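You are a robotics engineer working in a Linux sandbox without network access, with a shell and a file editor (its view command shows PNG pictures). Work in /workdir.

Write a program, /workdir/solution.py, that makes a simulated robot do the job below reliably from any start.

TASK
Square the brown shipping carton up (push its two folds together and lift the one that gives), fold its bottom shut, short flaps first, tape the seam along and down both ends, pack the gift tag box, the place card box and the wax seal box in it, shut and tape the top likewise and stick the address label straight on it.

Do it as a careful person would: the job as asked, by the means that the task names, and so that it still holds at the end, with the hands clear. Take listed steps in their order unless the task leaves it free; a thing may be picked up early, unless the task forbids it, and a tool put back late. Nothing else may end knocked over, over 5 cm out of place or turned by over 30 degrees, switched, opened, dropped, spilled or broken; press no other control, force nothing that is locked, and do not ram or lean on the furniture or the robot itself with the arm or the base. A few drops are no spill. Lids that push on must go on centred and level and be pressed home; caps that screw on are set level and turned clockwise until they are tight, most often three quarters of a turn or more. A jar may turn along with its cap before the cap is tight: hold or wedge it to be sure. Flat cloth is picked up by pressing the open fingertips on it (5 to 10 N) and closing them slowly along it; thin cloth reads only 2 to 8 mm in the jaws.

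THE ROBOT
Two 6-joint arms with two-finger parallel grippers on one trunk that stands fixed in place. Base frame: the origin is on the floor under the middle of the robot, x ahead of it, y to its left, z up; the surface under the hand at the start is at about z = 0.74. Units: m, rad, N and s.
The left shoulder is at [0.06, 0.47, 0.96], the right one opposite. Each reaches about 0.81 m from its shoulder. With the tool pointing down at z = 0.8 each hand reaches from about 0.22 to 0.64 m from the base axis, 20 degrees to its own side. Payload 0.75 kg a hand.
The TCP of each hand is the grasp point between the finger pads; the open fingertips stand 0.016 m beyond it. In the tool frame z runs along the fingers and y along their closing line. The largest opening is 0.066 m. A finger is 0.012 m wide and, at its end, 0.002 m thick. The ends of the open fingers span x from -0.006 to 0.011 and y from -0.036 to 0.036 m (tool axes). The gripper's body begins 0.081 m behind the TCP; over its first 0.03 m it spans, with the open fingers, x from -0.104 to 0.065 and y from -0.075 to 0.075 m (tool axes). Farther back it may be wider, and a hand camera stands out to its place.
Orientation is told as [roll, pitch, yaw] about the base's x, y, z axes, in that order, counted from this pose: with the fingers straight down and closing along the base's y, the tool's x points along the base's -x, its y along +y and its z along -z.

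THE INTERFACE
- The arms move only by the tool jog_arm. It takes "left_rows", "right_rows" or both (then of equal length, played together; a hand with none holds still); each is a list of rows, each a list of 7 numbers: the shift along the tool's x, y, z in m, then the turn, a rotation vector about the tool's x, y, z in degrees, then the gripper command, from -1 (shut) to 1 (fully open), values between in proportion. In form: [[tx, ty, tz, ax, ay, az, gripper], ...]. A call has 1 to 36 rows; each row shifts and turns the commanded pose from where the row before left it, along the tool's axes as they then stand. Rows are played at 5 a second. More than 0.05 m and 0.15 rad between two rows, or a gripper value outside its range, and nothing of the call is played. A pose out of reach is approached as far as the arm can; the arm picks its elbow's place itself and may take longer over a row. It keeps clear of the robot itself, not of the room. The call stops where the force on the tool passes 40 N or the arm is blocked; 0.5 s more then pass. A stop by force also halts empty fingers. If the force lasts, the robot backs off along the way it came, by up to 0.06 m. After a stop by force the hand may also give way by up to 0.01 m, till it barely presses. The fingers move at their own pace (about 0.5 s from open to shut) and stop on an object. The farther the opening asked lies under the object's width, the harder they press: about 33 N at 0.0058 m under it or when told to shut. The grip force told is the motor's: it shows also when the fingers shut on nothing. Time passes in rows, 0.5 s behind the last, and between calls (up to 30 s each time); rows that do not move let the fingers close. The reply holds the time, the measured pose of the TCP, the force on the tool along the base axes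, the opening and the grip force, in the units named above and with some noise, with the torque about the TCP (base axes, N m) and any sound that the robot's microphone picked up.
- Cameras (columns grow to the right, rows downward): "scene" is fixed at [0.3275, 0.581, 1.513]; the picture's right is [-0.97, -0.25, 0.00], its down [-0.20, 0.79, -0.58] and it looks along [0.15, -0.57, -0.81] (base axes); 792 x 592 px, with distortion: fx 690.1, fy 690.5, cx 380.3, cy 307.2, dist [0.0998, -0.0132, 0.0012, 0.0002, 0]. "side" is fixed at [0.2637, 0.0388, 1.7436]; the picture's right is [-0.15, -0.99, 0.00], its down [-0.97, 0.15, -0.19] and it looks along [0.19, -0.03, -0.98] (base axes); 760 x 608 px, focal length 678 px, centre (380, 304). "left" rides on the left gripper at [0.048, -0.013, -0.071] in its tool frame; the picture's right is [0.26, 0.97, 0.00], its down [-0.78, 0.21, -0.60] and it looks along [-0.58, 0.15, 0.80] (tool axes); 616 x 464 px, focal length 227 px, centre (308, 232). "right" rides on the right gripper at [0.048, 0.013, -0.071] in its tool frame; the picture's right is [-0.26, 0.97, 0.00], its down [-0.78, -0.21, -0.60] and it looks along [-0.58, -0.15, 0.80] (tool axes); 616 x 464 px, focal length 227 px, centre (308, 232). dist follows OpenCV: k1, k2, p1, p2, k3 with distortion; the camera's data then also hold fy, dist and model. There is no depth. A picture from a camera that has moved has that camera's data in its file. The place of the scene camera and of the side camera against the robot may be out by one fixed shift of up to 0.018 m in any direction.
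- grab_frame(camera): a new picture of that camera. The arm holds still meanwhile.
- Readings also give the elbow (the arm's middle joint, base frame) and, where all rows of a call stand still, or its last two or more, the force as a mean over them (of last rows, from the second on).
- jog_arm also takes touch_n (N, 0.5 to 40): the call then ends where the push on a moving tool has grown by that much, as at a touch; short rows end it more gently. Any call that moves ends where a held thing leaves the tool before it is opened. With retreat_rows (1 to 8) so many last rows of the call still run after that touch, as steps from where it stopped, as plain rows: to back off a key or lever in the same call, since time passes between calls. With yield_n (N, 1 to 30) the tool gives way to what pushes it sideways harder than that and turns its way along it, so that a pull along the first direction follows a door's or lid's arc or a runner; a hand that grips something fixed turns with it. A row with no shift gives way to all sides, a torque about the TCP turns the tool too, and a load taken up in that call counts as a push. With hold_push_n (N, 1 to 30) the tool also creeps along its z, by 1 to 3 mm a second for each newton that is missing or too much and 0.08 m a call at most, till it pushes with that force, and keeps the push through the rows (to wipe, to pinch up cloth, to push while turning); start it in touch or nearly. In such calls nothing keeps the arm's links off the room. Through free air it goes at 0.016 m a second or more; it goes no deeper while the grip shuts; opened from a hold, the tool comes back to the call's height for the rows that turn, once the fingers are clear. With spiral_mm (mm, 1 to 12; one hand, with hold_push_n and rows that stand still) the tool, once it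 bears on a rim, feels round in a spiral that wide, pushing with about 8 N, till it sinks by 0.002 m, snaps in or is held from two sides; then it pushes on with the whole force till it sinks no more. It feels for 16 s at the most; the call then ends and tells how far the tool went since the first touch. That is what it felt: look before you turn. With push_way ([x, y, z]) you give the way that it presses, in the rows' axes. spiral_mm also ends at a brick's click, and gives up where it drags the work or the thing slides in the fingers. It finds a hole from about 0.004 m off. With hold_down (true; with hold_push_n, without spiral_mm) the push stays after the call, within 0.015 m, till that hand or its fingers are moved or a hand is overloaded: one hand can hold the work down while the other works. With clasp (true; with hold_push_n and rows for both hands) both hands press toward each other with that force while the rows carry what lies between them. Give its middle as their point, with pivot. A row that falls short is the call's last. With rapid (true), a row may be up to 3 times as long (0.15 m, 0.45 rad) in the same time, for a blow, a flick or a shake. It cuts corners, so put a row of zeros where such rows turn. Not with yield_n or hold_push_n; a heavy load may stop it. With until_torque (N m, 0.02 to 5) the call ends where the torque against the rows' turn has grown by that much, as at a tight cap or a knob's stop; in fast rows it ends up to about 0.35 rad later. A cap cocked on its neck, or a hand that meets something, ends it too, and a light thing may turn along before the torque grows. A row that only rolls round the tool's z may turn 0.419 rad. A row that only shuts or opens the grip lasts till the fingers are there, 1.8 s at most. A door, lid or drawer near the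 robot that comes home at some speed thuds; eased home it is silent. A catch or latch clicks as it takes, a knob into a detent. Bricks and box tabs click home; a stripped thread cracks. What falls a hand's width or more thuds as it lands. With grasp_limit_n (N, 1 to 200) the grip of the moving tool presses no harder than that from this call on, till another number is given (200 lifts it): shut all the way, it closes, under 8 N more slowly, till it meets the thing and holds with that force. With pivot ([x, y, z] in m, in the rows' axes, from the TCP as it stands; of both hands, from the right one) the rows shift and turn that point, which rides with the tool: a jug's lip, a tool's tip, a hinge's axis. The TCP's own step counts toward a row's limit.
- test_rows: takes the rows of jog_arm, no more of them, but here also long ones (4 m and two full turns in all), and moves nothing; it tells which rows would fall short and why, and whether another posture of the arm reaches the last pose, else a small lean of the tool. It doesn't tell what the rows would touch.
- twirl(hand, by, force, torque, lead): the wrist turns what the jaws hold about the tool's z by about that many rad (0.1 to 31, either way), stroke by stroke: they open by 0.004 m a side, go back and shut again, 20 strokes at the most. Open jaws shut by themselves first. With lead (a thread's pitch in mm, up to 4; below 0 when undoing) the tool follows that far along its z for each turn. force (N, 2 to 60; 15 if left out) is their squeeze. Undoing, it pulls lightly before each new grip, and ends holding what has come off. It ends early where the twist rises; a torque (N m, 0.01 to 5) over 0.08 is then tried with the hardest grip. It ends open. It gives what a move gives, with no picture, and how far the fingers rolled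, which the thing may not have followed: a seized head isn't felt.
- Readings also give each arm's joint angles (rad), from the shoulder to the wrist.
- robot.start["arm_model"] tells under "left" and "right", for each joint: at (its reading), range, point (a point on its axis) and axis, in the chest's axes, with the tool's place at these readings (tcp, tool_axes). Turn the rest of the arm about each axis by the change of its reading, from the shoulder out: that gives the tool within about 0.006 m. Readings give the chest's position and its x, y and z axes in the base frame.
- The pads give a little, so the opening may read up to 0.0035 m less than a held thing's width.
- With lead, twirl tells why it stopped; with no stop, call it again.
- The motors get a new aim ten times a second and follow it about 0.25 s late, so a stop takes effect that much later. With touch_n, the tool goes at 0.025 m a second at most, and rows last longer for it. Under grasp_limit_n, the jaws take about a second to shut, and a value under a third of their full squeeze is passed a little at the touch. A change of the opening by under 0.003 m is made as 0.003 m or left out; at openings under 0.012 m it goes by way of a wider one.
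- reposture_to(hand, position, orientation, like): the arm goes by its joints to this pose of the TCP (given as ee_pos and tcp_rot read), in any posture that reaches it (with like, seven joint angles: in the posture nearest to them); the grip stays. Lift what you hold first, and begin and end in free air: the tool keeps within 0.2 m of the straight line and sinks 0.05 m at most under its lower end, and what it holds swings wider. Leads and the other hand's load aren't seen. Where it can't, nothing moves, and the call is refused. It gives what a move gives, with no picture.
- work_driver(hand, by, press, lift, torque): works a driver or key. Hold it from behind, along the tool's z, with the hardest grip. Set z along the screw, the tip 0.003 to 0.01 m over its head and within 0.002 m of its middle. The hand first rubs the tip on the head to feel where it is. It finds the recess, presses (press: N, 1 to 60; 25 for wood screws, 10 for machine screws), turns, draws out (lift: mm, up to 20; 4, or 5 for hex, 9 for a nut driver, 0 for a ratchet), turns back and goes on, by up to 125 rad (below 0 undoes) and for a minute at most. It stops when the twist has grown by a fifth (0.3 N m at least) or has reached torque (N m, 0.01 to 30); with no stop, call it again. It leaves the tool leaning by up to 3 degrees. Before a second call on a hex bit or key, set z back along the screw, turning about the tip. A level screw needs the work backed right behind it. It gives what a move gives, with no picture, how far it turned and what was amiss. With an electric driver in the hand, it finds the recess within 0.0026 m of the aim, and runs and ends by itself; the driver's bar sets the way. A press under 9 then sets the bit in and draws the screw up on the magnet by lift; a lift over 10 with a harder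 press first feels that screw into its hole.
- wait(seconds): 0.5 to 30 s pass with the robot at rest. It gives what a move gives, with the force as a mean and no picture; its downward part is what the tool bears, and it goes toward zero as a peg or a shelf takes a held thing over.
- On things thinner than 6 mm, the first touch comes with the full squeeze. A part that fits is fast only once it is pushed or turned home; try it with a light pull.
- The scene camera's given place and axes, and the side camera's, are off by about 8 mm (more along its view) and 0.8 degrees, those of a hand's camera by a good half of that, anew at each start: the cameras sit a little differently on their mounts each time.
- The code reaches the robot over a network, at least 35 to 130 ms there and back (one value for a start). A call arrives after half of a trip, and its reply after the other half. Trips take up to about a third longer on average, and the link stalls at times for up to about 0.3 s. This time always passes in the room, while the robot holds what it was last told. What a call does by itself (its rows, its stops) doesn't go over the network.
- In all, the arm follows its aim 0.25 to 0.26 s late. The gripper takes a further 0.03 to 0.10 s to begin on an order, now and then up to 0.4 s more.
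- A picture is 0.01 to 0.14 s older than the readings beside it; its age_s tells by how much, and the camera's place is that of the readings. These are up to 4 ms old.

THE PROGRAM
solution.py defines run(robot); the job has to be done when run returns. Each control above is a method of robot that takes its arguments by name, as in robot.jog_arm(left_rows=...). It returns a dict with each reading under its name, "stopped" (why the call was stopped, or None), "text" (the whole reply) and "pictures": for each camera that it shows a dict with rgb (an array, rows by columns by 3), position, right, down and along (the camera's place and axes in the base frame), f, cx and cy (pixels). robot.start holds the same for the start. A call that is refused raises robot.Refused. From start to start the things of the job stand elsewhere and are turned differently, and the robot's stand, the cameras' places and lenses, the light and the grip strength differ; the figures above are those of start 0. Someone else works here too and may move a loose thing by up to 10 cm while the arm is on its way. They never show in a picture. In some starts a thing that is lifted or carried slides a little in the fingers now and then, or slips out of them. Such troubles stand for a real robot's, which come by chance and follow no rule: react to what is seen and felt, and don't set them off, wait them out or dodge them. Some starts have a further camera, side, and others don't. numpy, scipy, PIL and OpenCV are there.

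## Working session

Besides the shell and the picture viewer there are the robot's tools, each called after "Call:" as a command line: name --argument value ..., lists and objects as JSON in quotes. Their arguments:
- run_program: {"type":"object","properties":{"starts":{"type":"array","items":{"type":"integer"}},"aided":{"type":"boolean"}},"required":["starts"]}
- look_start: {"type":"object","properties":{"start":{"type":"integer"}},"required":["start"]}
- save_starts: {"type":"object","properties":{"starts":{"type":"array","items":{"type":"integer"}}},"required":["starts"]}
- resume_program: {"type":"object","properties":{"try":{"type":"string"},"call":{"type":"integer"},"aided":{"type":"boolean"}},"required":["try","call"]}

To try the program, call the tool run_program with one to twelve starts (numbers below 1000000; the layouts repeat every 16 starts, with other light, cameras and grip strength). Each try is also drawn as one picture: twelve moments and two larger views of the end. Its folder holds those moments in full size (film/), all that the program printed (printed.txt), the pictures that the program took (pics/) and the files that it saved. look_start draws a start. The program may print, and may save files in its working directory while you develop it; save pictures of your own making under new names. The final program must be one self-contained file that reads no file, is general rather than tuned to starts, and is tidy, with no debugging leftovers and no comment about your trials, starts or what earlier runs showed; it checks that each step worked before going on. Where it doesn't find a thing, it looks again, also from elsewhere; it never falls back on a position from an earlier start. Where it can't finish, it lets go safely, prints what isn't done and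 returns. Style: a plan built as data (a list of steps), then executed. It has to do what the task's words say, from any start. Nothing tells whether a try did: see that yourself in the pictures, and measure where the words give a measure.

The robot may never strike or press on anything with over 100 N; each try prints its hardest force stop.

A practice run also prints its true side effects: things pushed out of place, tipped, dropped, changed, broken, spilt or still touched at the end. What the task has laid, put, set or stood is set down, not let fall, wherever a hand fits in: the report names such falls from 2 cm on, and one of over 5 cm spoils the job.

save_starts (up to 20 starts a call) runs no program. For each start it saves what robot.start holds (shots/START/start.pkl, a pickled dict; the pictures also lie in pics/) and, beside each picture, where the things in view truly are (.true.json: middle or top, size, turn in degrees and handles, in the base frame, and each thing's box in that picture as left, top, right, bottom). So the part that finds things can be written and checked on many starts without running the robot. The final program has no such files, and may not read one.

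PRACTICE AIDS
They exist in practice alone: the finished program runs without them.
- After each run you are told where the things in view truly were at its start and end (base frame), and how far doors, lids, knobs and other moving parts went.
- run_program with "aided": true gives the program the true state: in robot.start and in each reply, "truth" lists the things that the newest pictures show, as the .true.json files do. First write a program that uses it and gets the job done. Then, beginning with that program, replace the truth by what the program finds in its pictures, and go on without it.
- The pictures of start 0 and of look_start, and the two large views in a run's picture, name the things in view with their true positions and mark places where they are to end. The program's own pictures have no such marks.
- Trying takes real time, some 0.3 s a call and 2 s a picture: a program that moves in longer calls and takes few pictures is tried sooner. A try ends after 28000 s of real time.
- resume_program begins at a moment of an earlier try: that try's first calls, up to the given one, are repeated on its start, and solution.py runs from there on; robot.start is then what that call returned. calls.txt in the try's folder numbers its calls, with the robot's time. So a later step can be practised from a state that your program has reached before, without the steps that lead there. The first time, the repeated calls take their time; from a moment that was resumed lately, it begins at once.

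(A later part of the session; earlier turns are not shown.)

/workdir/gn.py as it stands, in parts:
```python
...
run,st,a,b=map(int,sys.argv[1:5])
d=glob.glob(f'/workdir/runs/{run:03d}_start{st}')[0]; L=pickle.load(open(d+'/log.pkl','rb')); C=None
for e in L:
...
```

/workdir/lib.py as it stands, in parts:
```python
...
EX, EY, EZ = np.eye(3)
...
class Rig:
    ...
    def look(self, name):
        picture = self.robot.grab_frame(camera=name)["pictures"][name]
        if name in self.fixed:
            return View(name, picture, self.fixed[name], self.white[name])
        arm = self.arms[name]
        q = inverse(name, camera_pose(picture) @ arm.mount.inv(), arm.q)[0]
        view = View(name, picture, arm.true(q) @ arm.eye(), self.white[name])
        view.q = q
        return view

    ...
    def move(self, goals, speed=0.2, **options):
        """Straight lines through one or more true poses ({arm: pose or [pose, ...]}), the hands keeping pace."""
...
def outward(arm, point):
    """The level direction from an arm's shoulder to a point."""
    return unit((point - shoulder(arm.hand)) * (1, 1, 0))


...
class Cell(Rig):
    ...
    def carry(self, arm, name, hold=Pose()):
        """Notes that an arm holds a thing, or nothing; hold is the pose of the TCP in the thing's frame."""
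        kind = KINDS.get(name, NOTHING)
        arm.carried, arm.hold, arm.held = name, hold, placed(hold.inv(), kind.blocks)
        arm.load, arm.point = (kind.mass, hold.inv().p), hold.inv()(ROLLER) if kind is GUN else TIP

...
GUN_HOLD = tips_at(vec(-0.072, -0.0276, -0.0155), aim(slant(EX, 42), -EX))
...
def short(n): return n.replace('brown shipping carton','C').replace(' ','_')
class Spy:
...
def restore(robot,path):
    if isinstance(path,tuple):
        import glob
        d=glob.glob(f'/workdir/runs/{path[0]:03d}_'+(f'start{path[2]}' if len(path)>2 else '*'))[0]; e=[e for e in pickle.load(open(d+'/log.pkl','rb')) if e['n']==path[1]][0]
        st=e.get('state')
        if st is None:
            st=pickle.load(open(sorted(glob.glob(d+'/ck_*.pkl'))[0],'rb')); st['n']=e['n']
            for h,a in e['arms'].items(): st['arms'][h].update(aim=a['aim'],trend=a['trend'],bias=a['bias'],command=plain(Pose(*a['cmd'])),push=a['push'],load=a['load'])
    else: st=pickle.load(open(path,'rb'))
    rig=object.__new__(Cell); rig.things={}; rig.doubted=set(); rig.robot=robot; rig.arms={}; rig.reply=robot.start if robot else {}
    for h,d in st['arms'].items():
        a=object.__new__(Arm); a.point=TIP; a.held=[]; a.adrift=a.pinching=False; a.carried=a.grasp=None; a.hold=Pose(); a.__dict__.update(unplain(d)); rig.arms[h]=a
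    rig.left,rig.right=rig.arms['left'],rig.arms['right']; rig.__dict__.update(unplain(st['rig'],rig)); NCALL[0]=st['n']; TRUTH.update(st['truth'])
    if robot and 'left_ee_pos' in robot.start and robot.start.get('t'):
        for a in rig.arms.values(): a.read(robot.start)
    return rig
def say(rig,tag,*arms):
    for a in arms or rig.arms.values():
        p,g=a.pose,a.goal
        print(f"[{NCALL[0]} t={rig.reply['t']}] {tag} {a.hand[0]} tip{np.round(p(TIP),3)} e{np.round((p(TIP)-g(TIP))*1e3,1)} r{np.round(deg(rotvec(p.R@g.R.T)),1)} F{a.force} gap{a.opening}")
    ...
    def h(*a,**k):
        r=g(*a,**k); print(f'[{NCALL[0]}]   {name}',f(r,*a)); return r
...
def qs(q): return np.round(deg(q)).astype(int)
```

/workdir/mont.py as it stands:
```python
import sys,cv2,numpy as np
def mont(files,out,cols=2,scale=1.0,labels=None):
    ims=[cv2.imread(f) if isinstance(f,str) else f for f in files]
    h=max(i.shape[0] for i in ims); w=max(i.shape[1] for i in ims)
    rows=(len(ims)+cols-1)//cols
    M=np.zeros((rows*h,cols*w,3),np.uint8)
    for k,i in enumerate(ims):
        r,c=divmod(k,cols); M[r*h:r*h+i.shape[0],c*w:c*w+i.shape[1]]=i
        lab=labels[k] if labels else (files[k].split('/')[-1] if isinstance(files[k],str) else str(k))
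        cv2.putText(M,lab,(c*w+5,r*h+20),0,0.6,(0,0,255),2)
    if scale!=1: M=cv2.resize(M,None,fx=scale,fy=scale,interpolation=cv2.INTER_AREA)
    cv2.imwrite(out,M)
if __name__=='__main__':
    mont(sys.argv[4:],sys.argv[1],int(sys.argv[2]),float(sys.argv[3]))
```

View /workdir/v/m.png

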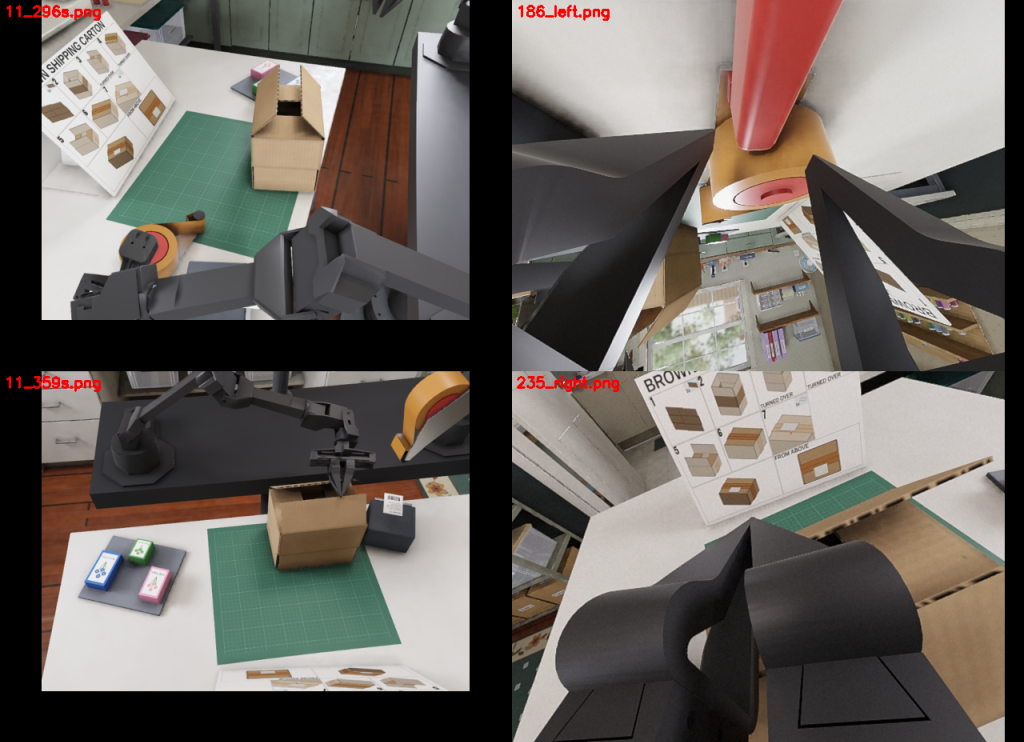

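```bash
cd /workdir; cat > t.py <<'E'
import sys,glob; from lib import *
for run,st,a,b,end in ((73,6,218,233,'bottom'),(73,6,291,300,'bottom'),(73,15,437,453,'top'),(73,15,192,208,'bottom'),(73,9,225,241,'bottom'),(71,3,181,195,'bottom')):
    d=glob.glob(f'/workdir/runs/{run:03d}_start{st}')[0]; L=pickle.load(open(d+'/log.pkl','rb')); out=[]
    for e in L:
        if a<=e['n']<=b and e['name']!='grab_frame':
            T={short(t['name']):t for t in e['rep'].get('truth',[])}
            out.append(f"{e['n']}{''.join(h[0] for h in e['hands'])}:"+'/'.join(str(T.get(f'C_{k}_{end}_flap',{}).get('now')) for k in ('front','back'))+' '+e['rep'].get('heard','').replace('rip','r').replace(', ',''))
    print(run,st,' '.join(out))
E
python3 t.py; python3 mont.py v/m.png 2 1 runs/073_start15/im/470_right.png runs/073_start6/im/325_left.png runs/073_start6/im/252_left.png runs/073_start9/im/259_right.png
cat > e.py <<'E'
RESUME=(73,190,1)
def main(cell):
    L=cell.left; cell.carry(L,'tape gun',GUN_HOLD); P=L.goal; inn=-outward(L,P.p)
    def go(tag,pose,speed):
        try: cell.move({L:pose},speed)
        except Trouble as e: pass
        say(cell,f'{tag} {speed} q{qs(L.q)} T{cell.reply["left_wrist_torque"]}',L)
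    for z in (0.005,0.01,0.02,0.03,0.04): go('up',P+z*EZ,0.025)
    for k in (0.005,0.01): go('in',P+(0.04*EZ+k*inn),0.025)
    for speed in (0.04,0.08,0.15):
        go('out',P+0.04*EZ,speed); go('upin',P+(0.1*EZ+0.03*inn),speed); go('back',P+0.04*EZ,speed); go('up',P+0.09*EZ,speed);go('back',P+0.04*EZ,speed); go('in',P+(0.04*EZ+0.02*inn),speed)
E
./mk e.py
```

```text
73 6 219l:90.2/90.1  220l:90.2/90.1  221l:90.2/90.1  222l:90.3/90.1 r 223r:90.3/89.8  224l:90.0/81.9 snap 225r:87.0/81.9  226r:87.0/81.9  227:87.0/81.9  228r:87.0/81.9  229r:87.0/81.9  230r:87.0/81.9  231r:86.9/81.9  232l:52.3/52.0 r 233lr:52.1/51.9 
73 6 292l:90.2/89.9  293l:90.2/89.9  294l:90.3/90.0  295l:90.3/90.3 rr 296r:90.3/90.3  297l:90.3/90.3 rsnap 298r:90.3/90.3  299r:90.3/90.3  300:90.3/90.3 
73 15 438l:89.9/90.2  439l:89.9/90.2  440l:89.9/90.2  441l:90.1/90.1 rrrr 442r:90.1/90.1  443l:90.1/90.1 r 444r:90.1/90.1  445r:90.1/90.1 snapr 446:90.1/90.1  447r:90.1/90.1  448r:90.1/90.1  449r:90.1/90.1  450r:90.1/90.1  451l:90.1/90.1  452lr:90.1/90.1 rr 453l:90.1/90.1 snaprsnapr
73 15 193l:90.2/90.0  194l:90.2/90.0  195l:90.2/90.0  196l:90.2/90.2 rrrr 197r:90.2/90.2  198l:90.2/90.2 rrr 199r:90.2/90.2  200r:90.2/90.2  201:90.2/90.2  202r:90.2/90.2  203r:90.2/90.2  204r:90.2/90.2  205r:90.2/90.2  206l:90.2/90.2 r 207lr:90.2/90.2 r 208l:90.2/90.2 
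73 9 226l:90.3/90.3  227l:90.3/90.3  228l:90.3/90.3  229l:90.3/90.3 rr 230r:90.3/90.3  231l:90.3/90.3 rrr 232r:90.3/90.3  233r:90.3/90.3  234:90.3/90.3  235r:90.3/90.3  236r:90.3/90.3  237r:90.3/90.3  238r:90.3/90.3  239l:90.3/90.3  240lr:90.3/90.3 rr 241l:90.3/90.3 
71 3 182l:90.3/90.3  183l:90.3/90.3  184l:90.3/90.3  185l:90.3/90.3 rrr 186r:90.3/90.3  187l:90.3/90.3 rrr 188r:90.3/90.3  189r:90.3/90.3  190r:90.3/90.3  191r:90.3/90.3  192r:90.3/90.3  193l:90.3/90.3  194lr:90.3/90.3 r 195l:90.3/90.3 
```

View /workdir/v/m.png

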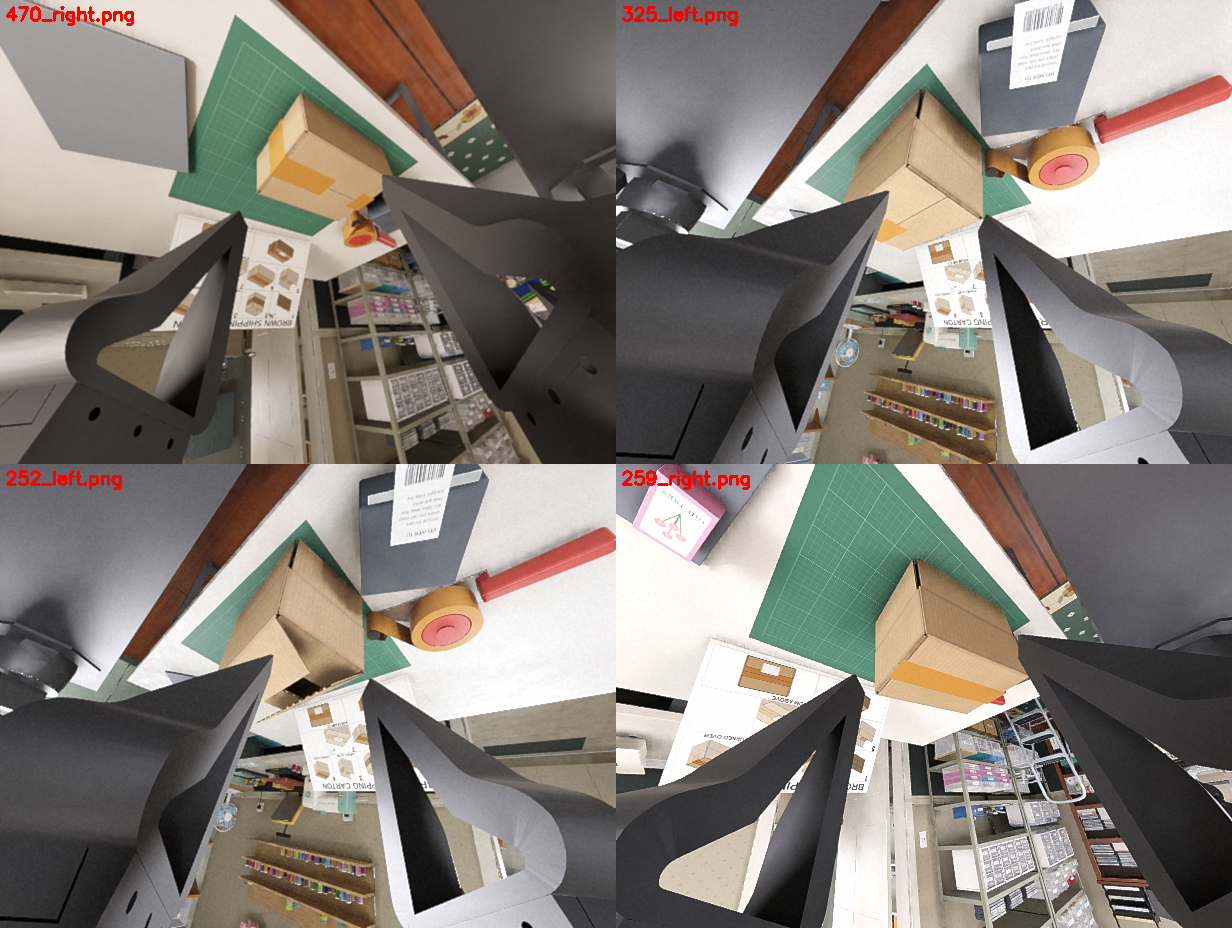

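Call:
resume_program --try "runs/073_start1" --call 190 --aided true

```text
start 1: the program ran to its end; ended at 325 s after 25 calls; force stops 7, the hardest at 40 N; side effects: order gun is still touched; picture: runs/074_start1/film.png
truly, at the start (base frame, m): brown shipping carton middle [0.543, 0.19, 0.742], turned -104.0 degrees; gift tag box middle [0.638, -0.346, 0.764], turned 154.0 degrees; brown shipping carton inside top [0.504, 0.2, 0.818], turned -104.0 degrees; place card box middle [0.513, -0.273, 0.763], turned 154.0 degrees; wax seal box middle [0.61, -0.237, 0.766], turned 154.0 degrees; address label middle [0.449, 0.466, 0.815], turned -76.0 degrees; brown shipping carton left bottom flap middle [0.472, 0.239, 0.748], turned to 0.0 degrees (shut 90.0, open 0.0); brown shipping carton front bottom flap middle [0.461, 0.21, 0.742], turned to 0.0 degrees (shut 90.0, open 0.0); brown shipping carton back bottom flap middle [0.425, 0.065, 0.751], turned to 0.0 degrees (shut 90.0, open 0.0); brown shipping carton left wall middle [0.55, 0.219, 0.748], turned to 2.0 degrees (shut 90.0, open 0.0); brown shipping carton back wall middle [0.506, 0.044, 0.751], turned to 178.0 degrees (shut 90.0, open 0.0); brown shipping carton left top flap middle [0.627, 0.2, 0.748], turned to 0.0 degrees (shut 90.0, open 0.0); label feeder middle [0.492, 0.478, 0.777], turned -76.0 degrees; brown shipping carton front top flap middle [0.624, 0.17, 0.742], turned to 0.0 degrees (shut 90.0, open 0.0); brown shipping carton back top flap middle [0.588, 0.024, 0.751], turned to 0.0 degrees (shut 90.0, open 0.0); order board middle [0.584, -0.286, 0.744], turned 154.0 degrees
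truly, at the end (base frame, m): brown shipping carton middle [0.399, 0.03, 0.861], turned -77.0 degrees; gift tag box middle [0.638, -0.346, 0.764], turned 154.0 degrees; brown shipping carton inside top [0.474, 0.047, 0.901], turned -77.0 degrees; place card box middle [0.513, -0.273, 0.763], turned 154.0 degrees; wax seal box middle [0.61, -0.237, 0.766], turned 154.0 degrees; address label middle [0.449, 0.466, 0.815], turned -76.0 degrees; red tape gun middle [0.651, 0.475, 0.787], turned -91.0 degrees; label feeder middle [0.492, 0.478, 0.777], turned -76.0 degrees; brown shipping carton front bottom flap middle [0.424, 0.035, 0.935], turned to 42.8 degrees (shut 90.0, open 0.0); brown shipping carton right bottom flap middle [0.489, -0.021, 0.906], turned to 86.2 degrees (shut 90.0, open 0.0); brown shipping carton right wall middle [0.497, -0.058, 0.861], turned to 89.9 degrees (shut 90.0, open 0.0); brown shipping carton back bottom flap middle [0.523, 0.058, 0.935], turned to 42.6 degrees (shut 90.0, open 0.0); brown shipping carton left bottom flap middle [0.459, 0.114, 0.906], turned to 86.2 degrees (shut 90.0, open 0.0); brown shipping carton right top flap middle [0.497, -0.058, 0.782], turned to -0.0 degrees (shut 90.0, open 0.0); brown shipping carton front top flap middle [0.399, 0.03, 0.778], turned to 1.0 degrees (shut 90.0, open 0.0); brown shipping carton back wall middle [0.549, 0.063, 0.861], turned to 90.1 degrees (shut 90.0, open 0.0)
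truly, parts that move: brown shipping carton left bottom flap turns from 90 (shut) to 0 (open) degrees: 0 at the start, 0 to 101.7 on the way, 86.2 at the end; brown shipping carton front bottom flap turns from 90 (shut) to 0 (open) degrees: 0 at the start, 0 to 77.4 on the way, 42.8 at the end; brown shipping carton back bottom flap turns from 90 (shut) to 0 (open) degrees: 0 at the start, -0.2 to 75.3 on the way, 42.6 at the end; brown shipping carton left wall turns from 90 (shut) to 0 (open) degrees: 2 at the start, 2 to 135 on the way, 89.9 at the end; brown shipping carton back wall turns from 90 (shut) to 0 (open) degrees: 178 at the start, 45 to 178 on the way, 90.1 at the end; brown shipping carton left top flap turns from 90 (shut) to 0 (open) degrees: 0 at the start, 0 to 0 on the way, 0 at the end; brown shipping carton front top flap turns from 90 (shut) to 0 (open) degrees: 0 at the start, 0 to 2.4 on the way, 1 at the end; brown shipping carton back top flap turns from 90 (shut) to 0 (open) degrees: 0 at the start, 0 to 1.3 on the way, 0.8 at the end
```

```bash
cd /workdir; ./last 1 | grep -v STOP | sed 's/ l tip/ /; s/gap.*//' | cut -c1-170; grep STOP runs/074_start1/out.txt | cut -c1-30 | tr '\n' ' '
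```

```text
## runs/074_start1
[191 t=293.1] up 0.025 q[ -16   62   51   40   66 -128] T[0.0, 0.12, -0.02] [0.657 0.522 0.756] e[ 0.9 -0.4 -1.9] r[-0.4  0.4  0.4] F[ 20.7   6.6 -10.6] 
[192 t=293.9] up 0.025 q[ -16   61   52   39   66 -128] T[0.2, -0.08, 0.17] [0.655 0.521 0.758] e[-1.1 -1.  -5.6] r[-0.4  0.6  0.1] F[ 20.8   5.1 -11.3] 
[193 t=294.9] up 0.025 q[ -16   60   52   39   67 -128] T[0.27, -0.13, 0.14] [0.653 0.522 0.765] e[-2.5 -0.7 -8.4] r[-0.2  0.7 -0.1] F[ 16.6   5.2 -11.2] 
[194 t=296.0] up 0.025 q[ -16   59   53   39   67 -127] T[0.24, -0.12, 0.2] [0.653 0.521 0.775] e[-2.3 -1.  -7.7] r[-0.1  0.6 -0.1] F[ 16.5   4.4 -10.9] 
[195 t=297.1] up 0.025 q[ -16   58   53   38   69 -126] T[0.21, -0.11, 0.17] [0.651 0.521 0.783] e[ -4.8  -1.4 -10.7] r[-0.3  1.3 -0.1] F[  2.6   1.  -11.5] 
[196 t=298.3] in 0.025 q[ -16   57   55   39   67 -127] T[0.31, 0.23, -0.21] [0.649 0.521 0.786] e[-1.8 -1.  -7.1] r[ 0.1  0.6 -0.2] F[20.8  6.9 -9.8] 
[197 t=299.1] in 0.025 q[ -16   56   57   39   67 -129] T[0.35, 0.29, -0.15] [0.644 0.52  0.786] e[-1.8 -1.2 -7.2] r[ 0.   0.5 -0.4] F[ 20.2   7.  -10.4] 
[198 t=300.1] out 0.04 q[ -16   57   53   39   68 -127] T[0.25, -0.12, 0.19] [0.654 0.523 0.792] e[-1.4  1.  -1.1] r[ 0.1  0.1 -0.2] F[-17.4  -5.   -1.3] 
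[199 t=302.6] upin 0.04 q[ -17   46   64   38   69 -127] T[0.33, -0.08, 0.1] [0.624 0.519 0.846] e[-1.8 -0.9 -6.8] r[ 0.1  0.6 -0.5] F[17.7  4.3 -9.5] 
[200 t=305.2] back 0.04 q[ -16   57   52   38   68 -126] T[0.36, -0.12, 0.13] [0.656 0.523 0.794] e[0.5 0.5 0.4] r[ 0.3 -0.1 -0.1] F[-17.5  -3.9  -1.5] 
[201 t=307.2] up 0.04 q[ -16   54   50   37   73 -123] T[0.21, -0.12, 0.13] [0.654 0.522 0.838] e[-1.2 -0.7 -5.6] r[-0.1  0.5 -0.4] F[  5.6   0.8 -10. ] 
[202 t=309.3] back 0.04 q[ -16   57   52   38   69 -126] T[0.34, 0.29, -0.2] [0.656 0.522 0.795] e[ 0.4 -0.9  2. ] r[ 0.1  0.1 -0.4] F[-1.   0.2 -0.9] 
[203 t=310.6] in 0.04 q[ -16   57   59   39   66 -128] T[-0.01, -0.06, 0.12] [0.632 0.518 0.764] e[0. 0. 0.] r[0. 0. 0.] F[-11.6  -3.8  -0.6] 
[204 t=311.8] out 0.08 q[ -16   57   50   38   70 -126] T[0.22, -0.12, 0.15] [0.662 0.524 0.809] e[ 6.8  1.7 16. ] r[ 0.5 -1.7 -1. ] F[-16.6  -4.6  -2. ] 
[205 t=313.0] upin 0.08 q[ -16   57   54   38   69 -127] T[0.26, -0.12, 0.16] [0.645 0.52  0.787] e[0. 0. 0.] r[0. 0. 0.] F[-17.5  -4.9  -1.1] 
[206 t=313.9] back 0.08 q[ -16   57   52   39   68 -127] T[0.3, 0.28, -0.19] [0.661 0.523 0.802] e[4.9 0.8 8.9] r[ 0.  -1.4  0.1] F[-11.5  -2.9  -1.9] 
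[207 t=315.7] up 0.08 q[ -16   56   50   38   73 -123] T[0.13, 0.09, 0.04] [0.653 0.522 0.819] e[0. 0. 0.] r[0. 0. 0.] F[ 5.7  1.2 -1.3] 
[208 t=316.9] back 0.08 q[ -16   57   51   38   69 -126] T[0.35, 0.28, -0.21] [0.66  0.525 0.806] e[ 4.8  2.2 12.3] r[ 0.3 -1.2 -0.1] F[ 3.3  1.3 -1.7] 
[209 t=318.3] in 0.08 q[ -16   56   60   39   66 -129] T[0.23, -0.11, 0.19] [0.634 0.519 0.77 ] e[0. 0. 0.] r[0. 0. 0.] F[-14.4  -4.1  -1.9] 
[210 t=319.4] out 0.15 q[ -16   56   51   39   69 -126] T[0.22, -0.12, 0.17] [0.663 0.521 0.811] e[ 7.5 -1.6 18. ] r[ 0.4 -1.7  0. ] F[-17.9  -5.   -2.2] 
[211 t=320.5] upin 0.15 q[ -16   55   57   38   68 -127] T[0.24, 0.04, 0.05] [0.638 0.516 0.788] e[0. 0. 0.] r[0. 0. 0.] F[-11.4  -3.1  -2.7] 
[212 t=321.6] back 0.15 q[ -16   57   49   38   70 -125] T[0.26, 0.11, -0.06] [0.665 0.523 0.813] e[ 9.8  0.9 20.1] r[ 0.3 -1.6 -0.1] F[-15.3  -4.5  -1.6] 
[213 t=322.9] up 0.15 q[ -16   57   48   37   74 -122] T[0.08, 0.23, -0.06] [0.655 0.522 0.819] e[0. 0. 0.] r[0. 0. 0.] F[ 5.1  1.  -1.8] 
[214 t=323.8] back 0.15 q[ -16   57   52   39   69 -126] T[0.36, 0.25, -0.13] [0.66  0.524 0.801] e[4.1 1.8 8.2] r[ 0.2 -0.8  0.3] F[ 5.5  1.6 -2. ] 
[215 t=324.9] in 0.15 q[ -17   56   60   40   65 -129] T[0.16, -0.1, 0.19] [0.633 0.519 0.767] e[0. 0. 0.] r[0. 0. 0.] F[-13.5  -3.8  -0.7] 
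[203] STOP stopped in row 3 (l [205] STOP stopped in row 3 (l [207] STOP stopped in row 4 (l [209] STOP stopped in row 2 (l [211] STOP stopped in row 3 (l [213] STOP stopped in row 2 (l [215] STOP stopped in row 1 (l 
```

```bash
cd /workdir; ls runs/074_start1; tail -n 3 runs/074_start1/calls.txt | cut -c1-400; ls runs/073_start15; cat runs/074_start1/printed.txt | head
```

```text
calls.txt
film
film.png
log.pkl
out.txt
printed.txt
solution.py
213 322.9 s jog_arm
214 323.8 s jog_arm
215 324.9 s jog_arm
calls.txt
ck_0.pkl
ck_1.pkl
ck_10.pkl
ck_11.pkl
ck_12.pkl
ck_13.pkl
ck_14.pkl
ck_15.pkl
ck_16.pkl
ck_2.pkl
ck_3.pkl
ck_4.pkl
ck_5.pkl
ck_6.pkl
ck_7.pkl
ck_8.pkl
ck_9.pkl
ck_end.pkl
film
film.png
im
log.pkl
out.txt
pics
printed.txt
solution.py
```

```bash
cd /workdir; ls; wc -l src/*
```

```text
__pycache__
bak
calib.pkl
dry.py
e.py
ed.py
ev
fitarm.py
fold.py
full.py
gn.py
grid.py
last
lg.py
lib.py
mk
mkworlds.py
mont.py
offl.py
old
pics
runs
shots
solution.py
src
start0
t.py
tr.py
truthlib.py
v
worlds.pkl
worlds16.pkl
   144 src/a_geo.py
   189 src/b_vis.py
   303 src/c_rig.py
   331 src/d_models.py
    34 src/e_shapes.py
   239 src/f_cell.py
   103 src/g_site.py
   121 src/h_square.py
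    95 src/i_turn.py
    96 src/j_pack.py
   140 src/k_fold.py
   155 src/l_tape.py
    75 src/m_label.py
    49 src/y_plan.py
   156 src/z_dev.py
  2230 total
```

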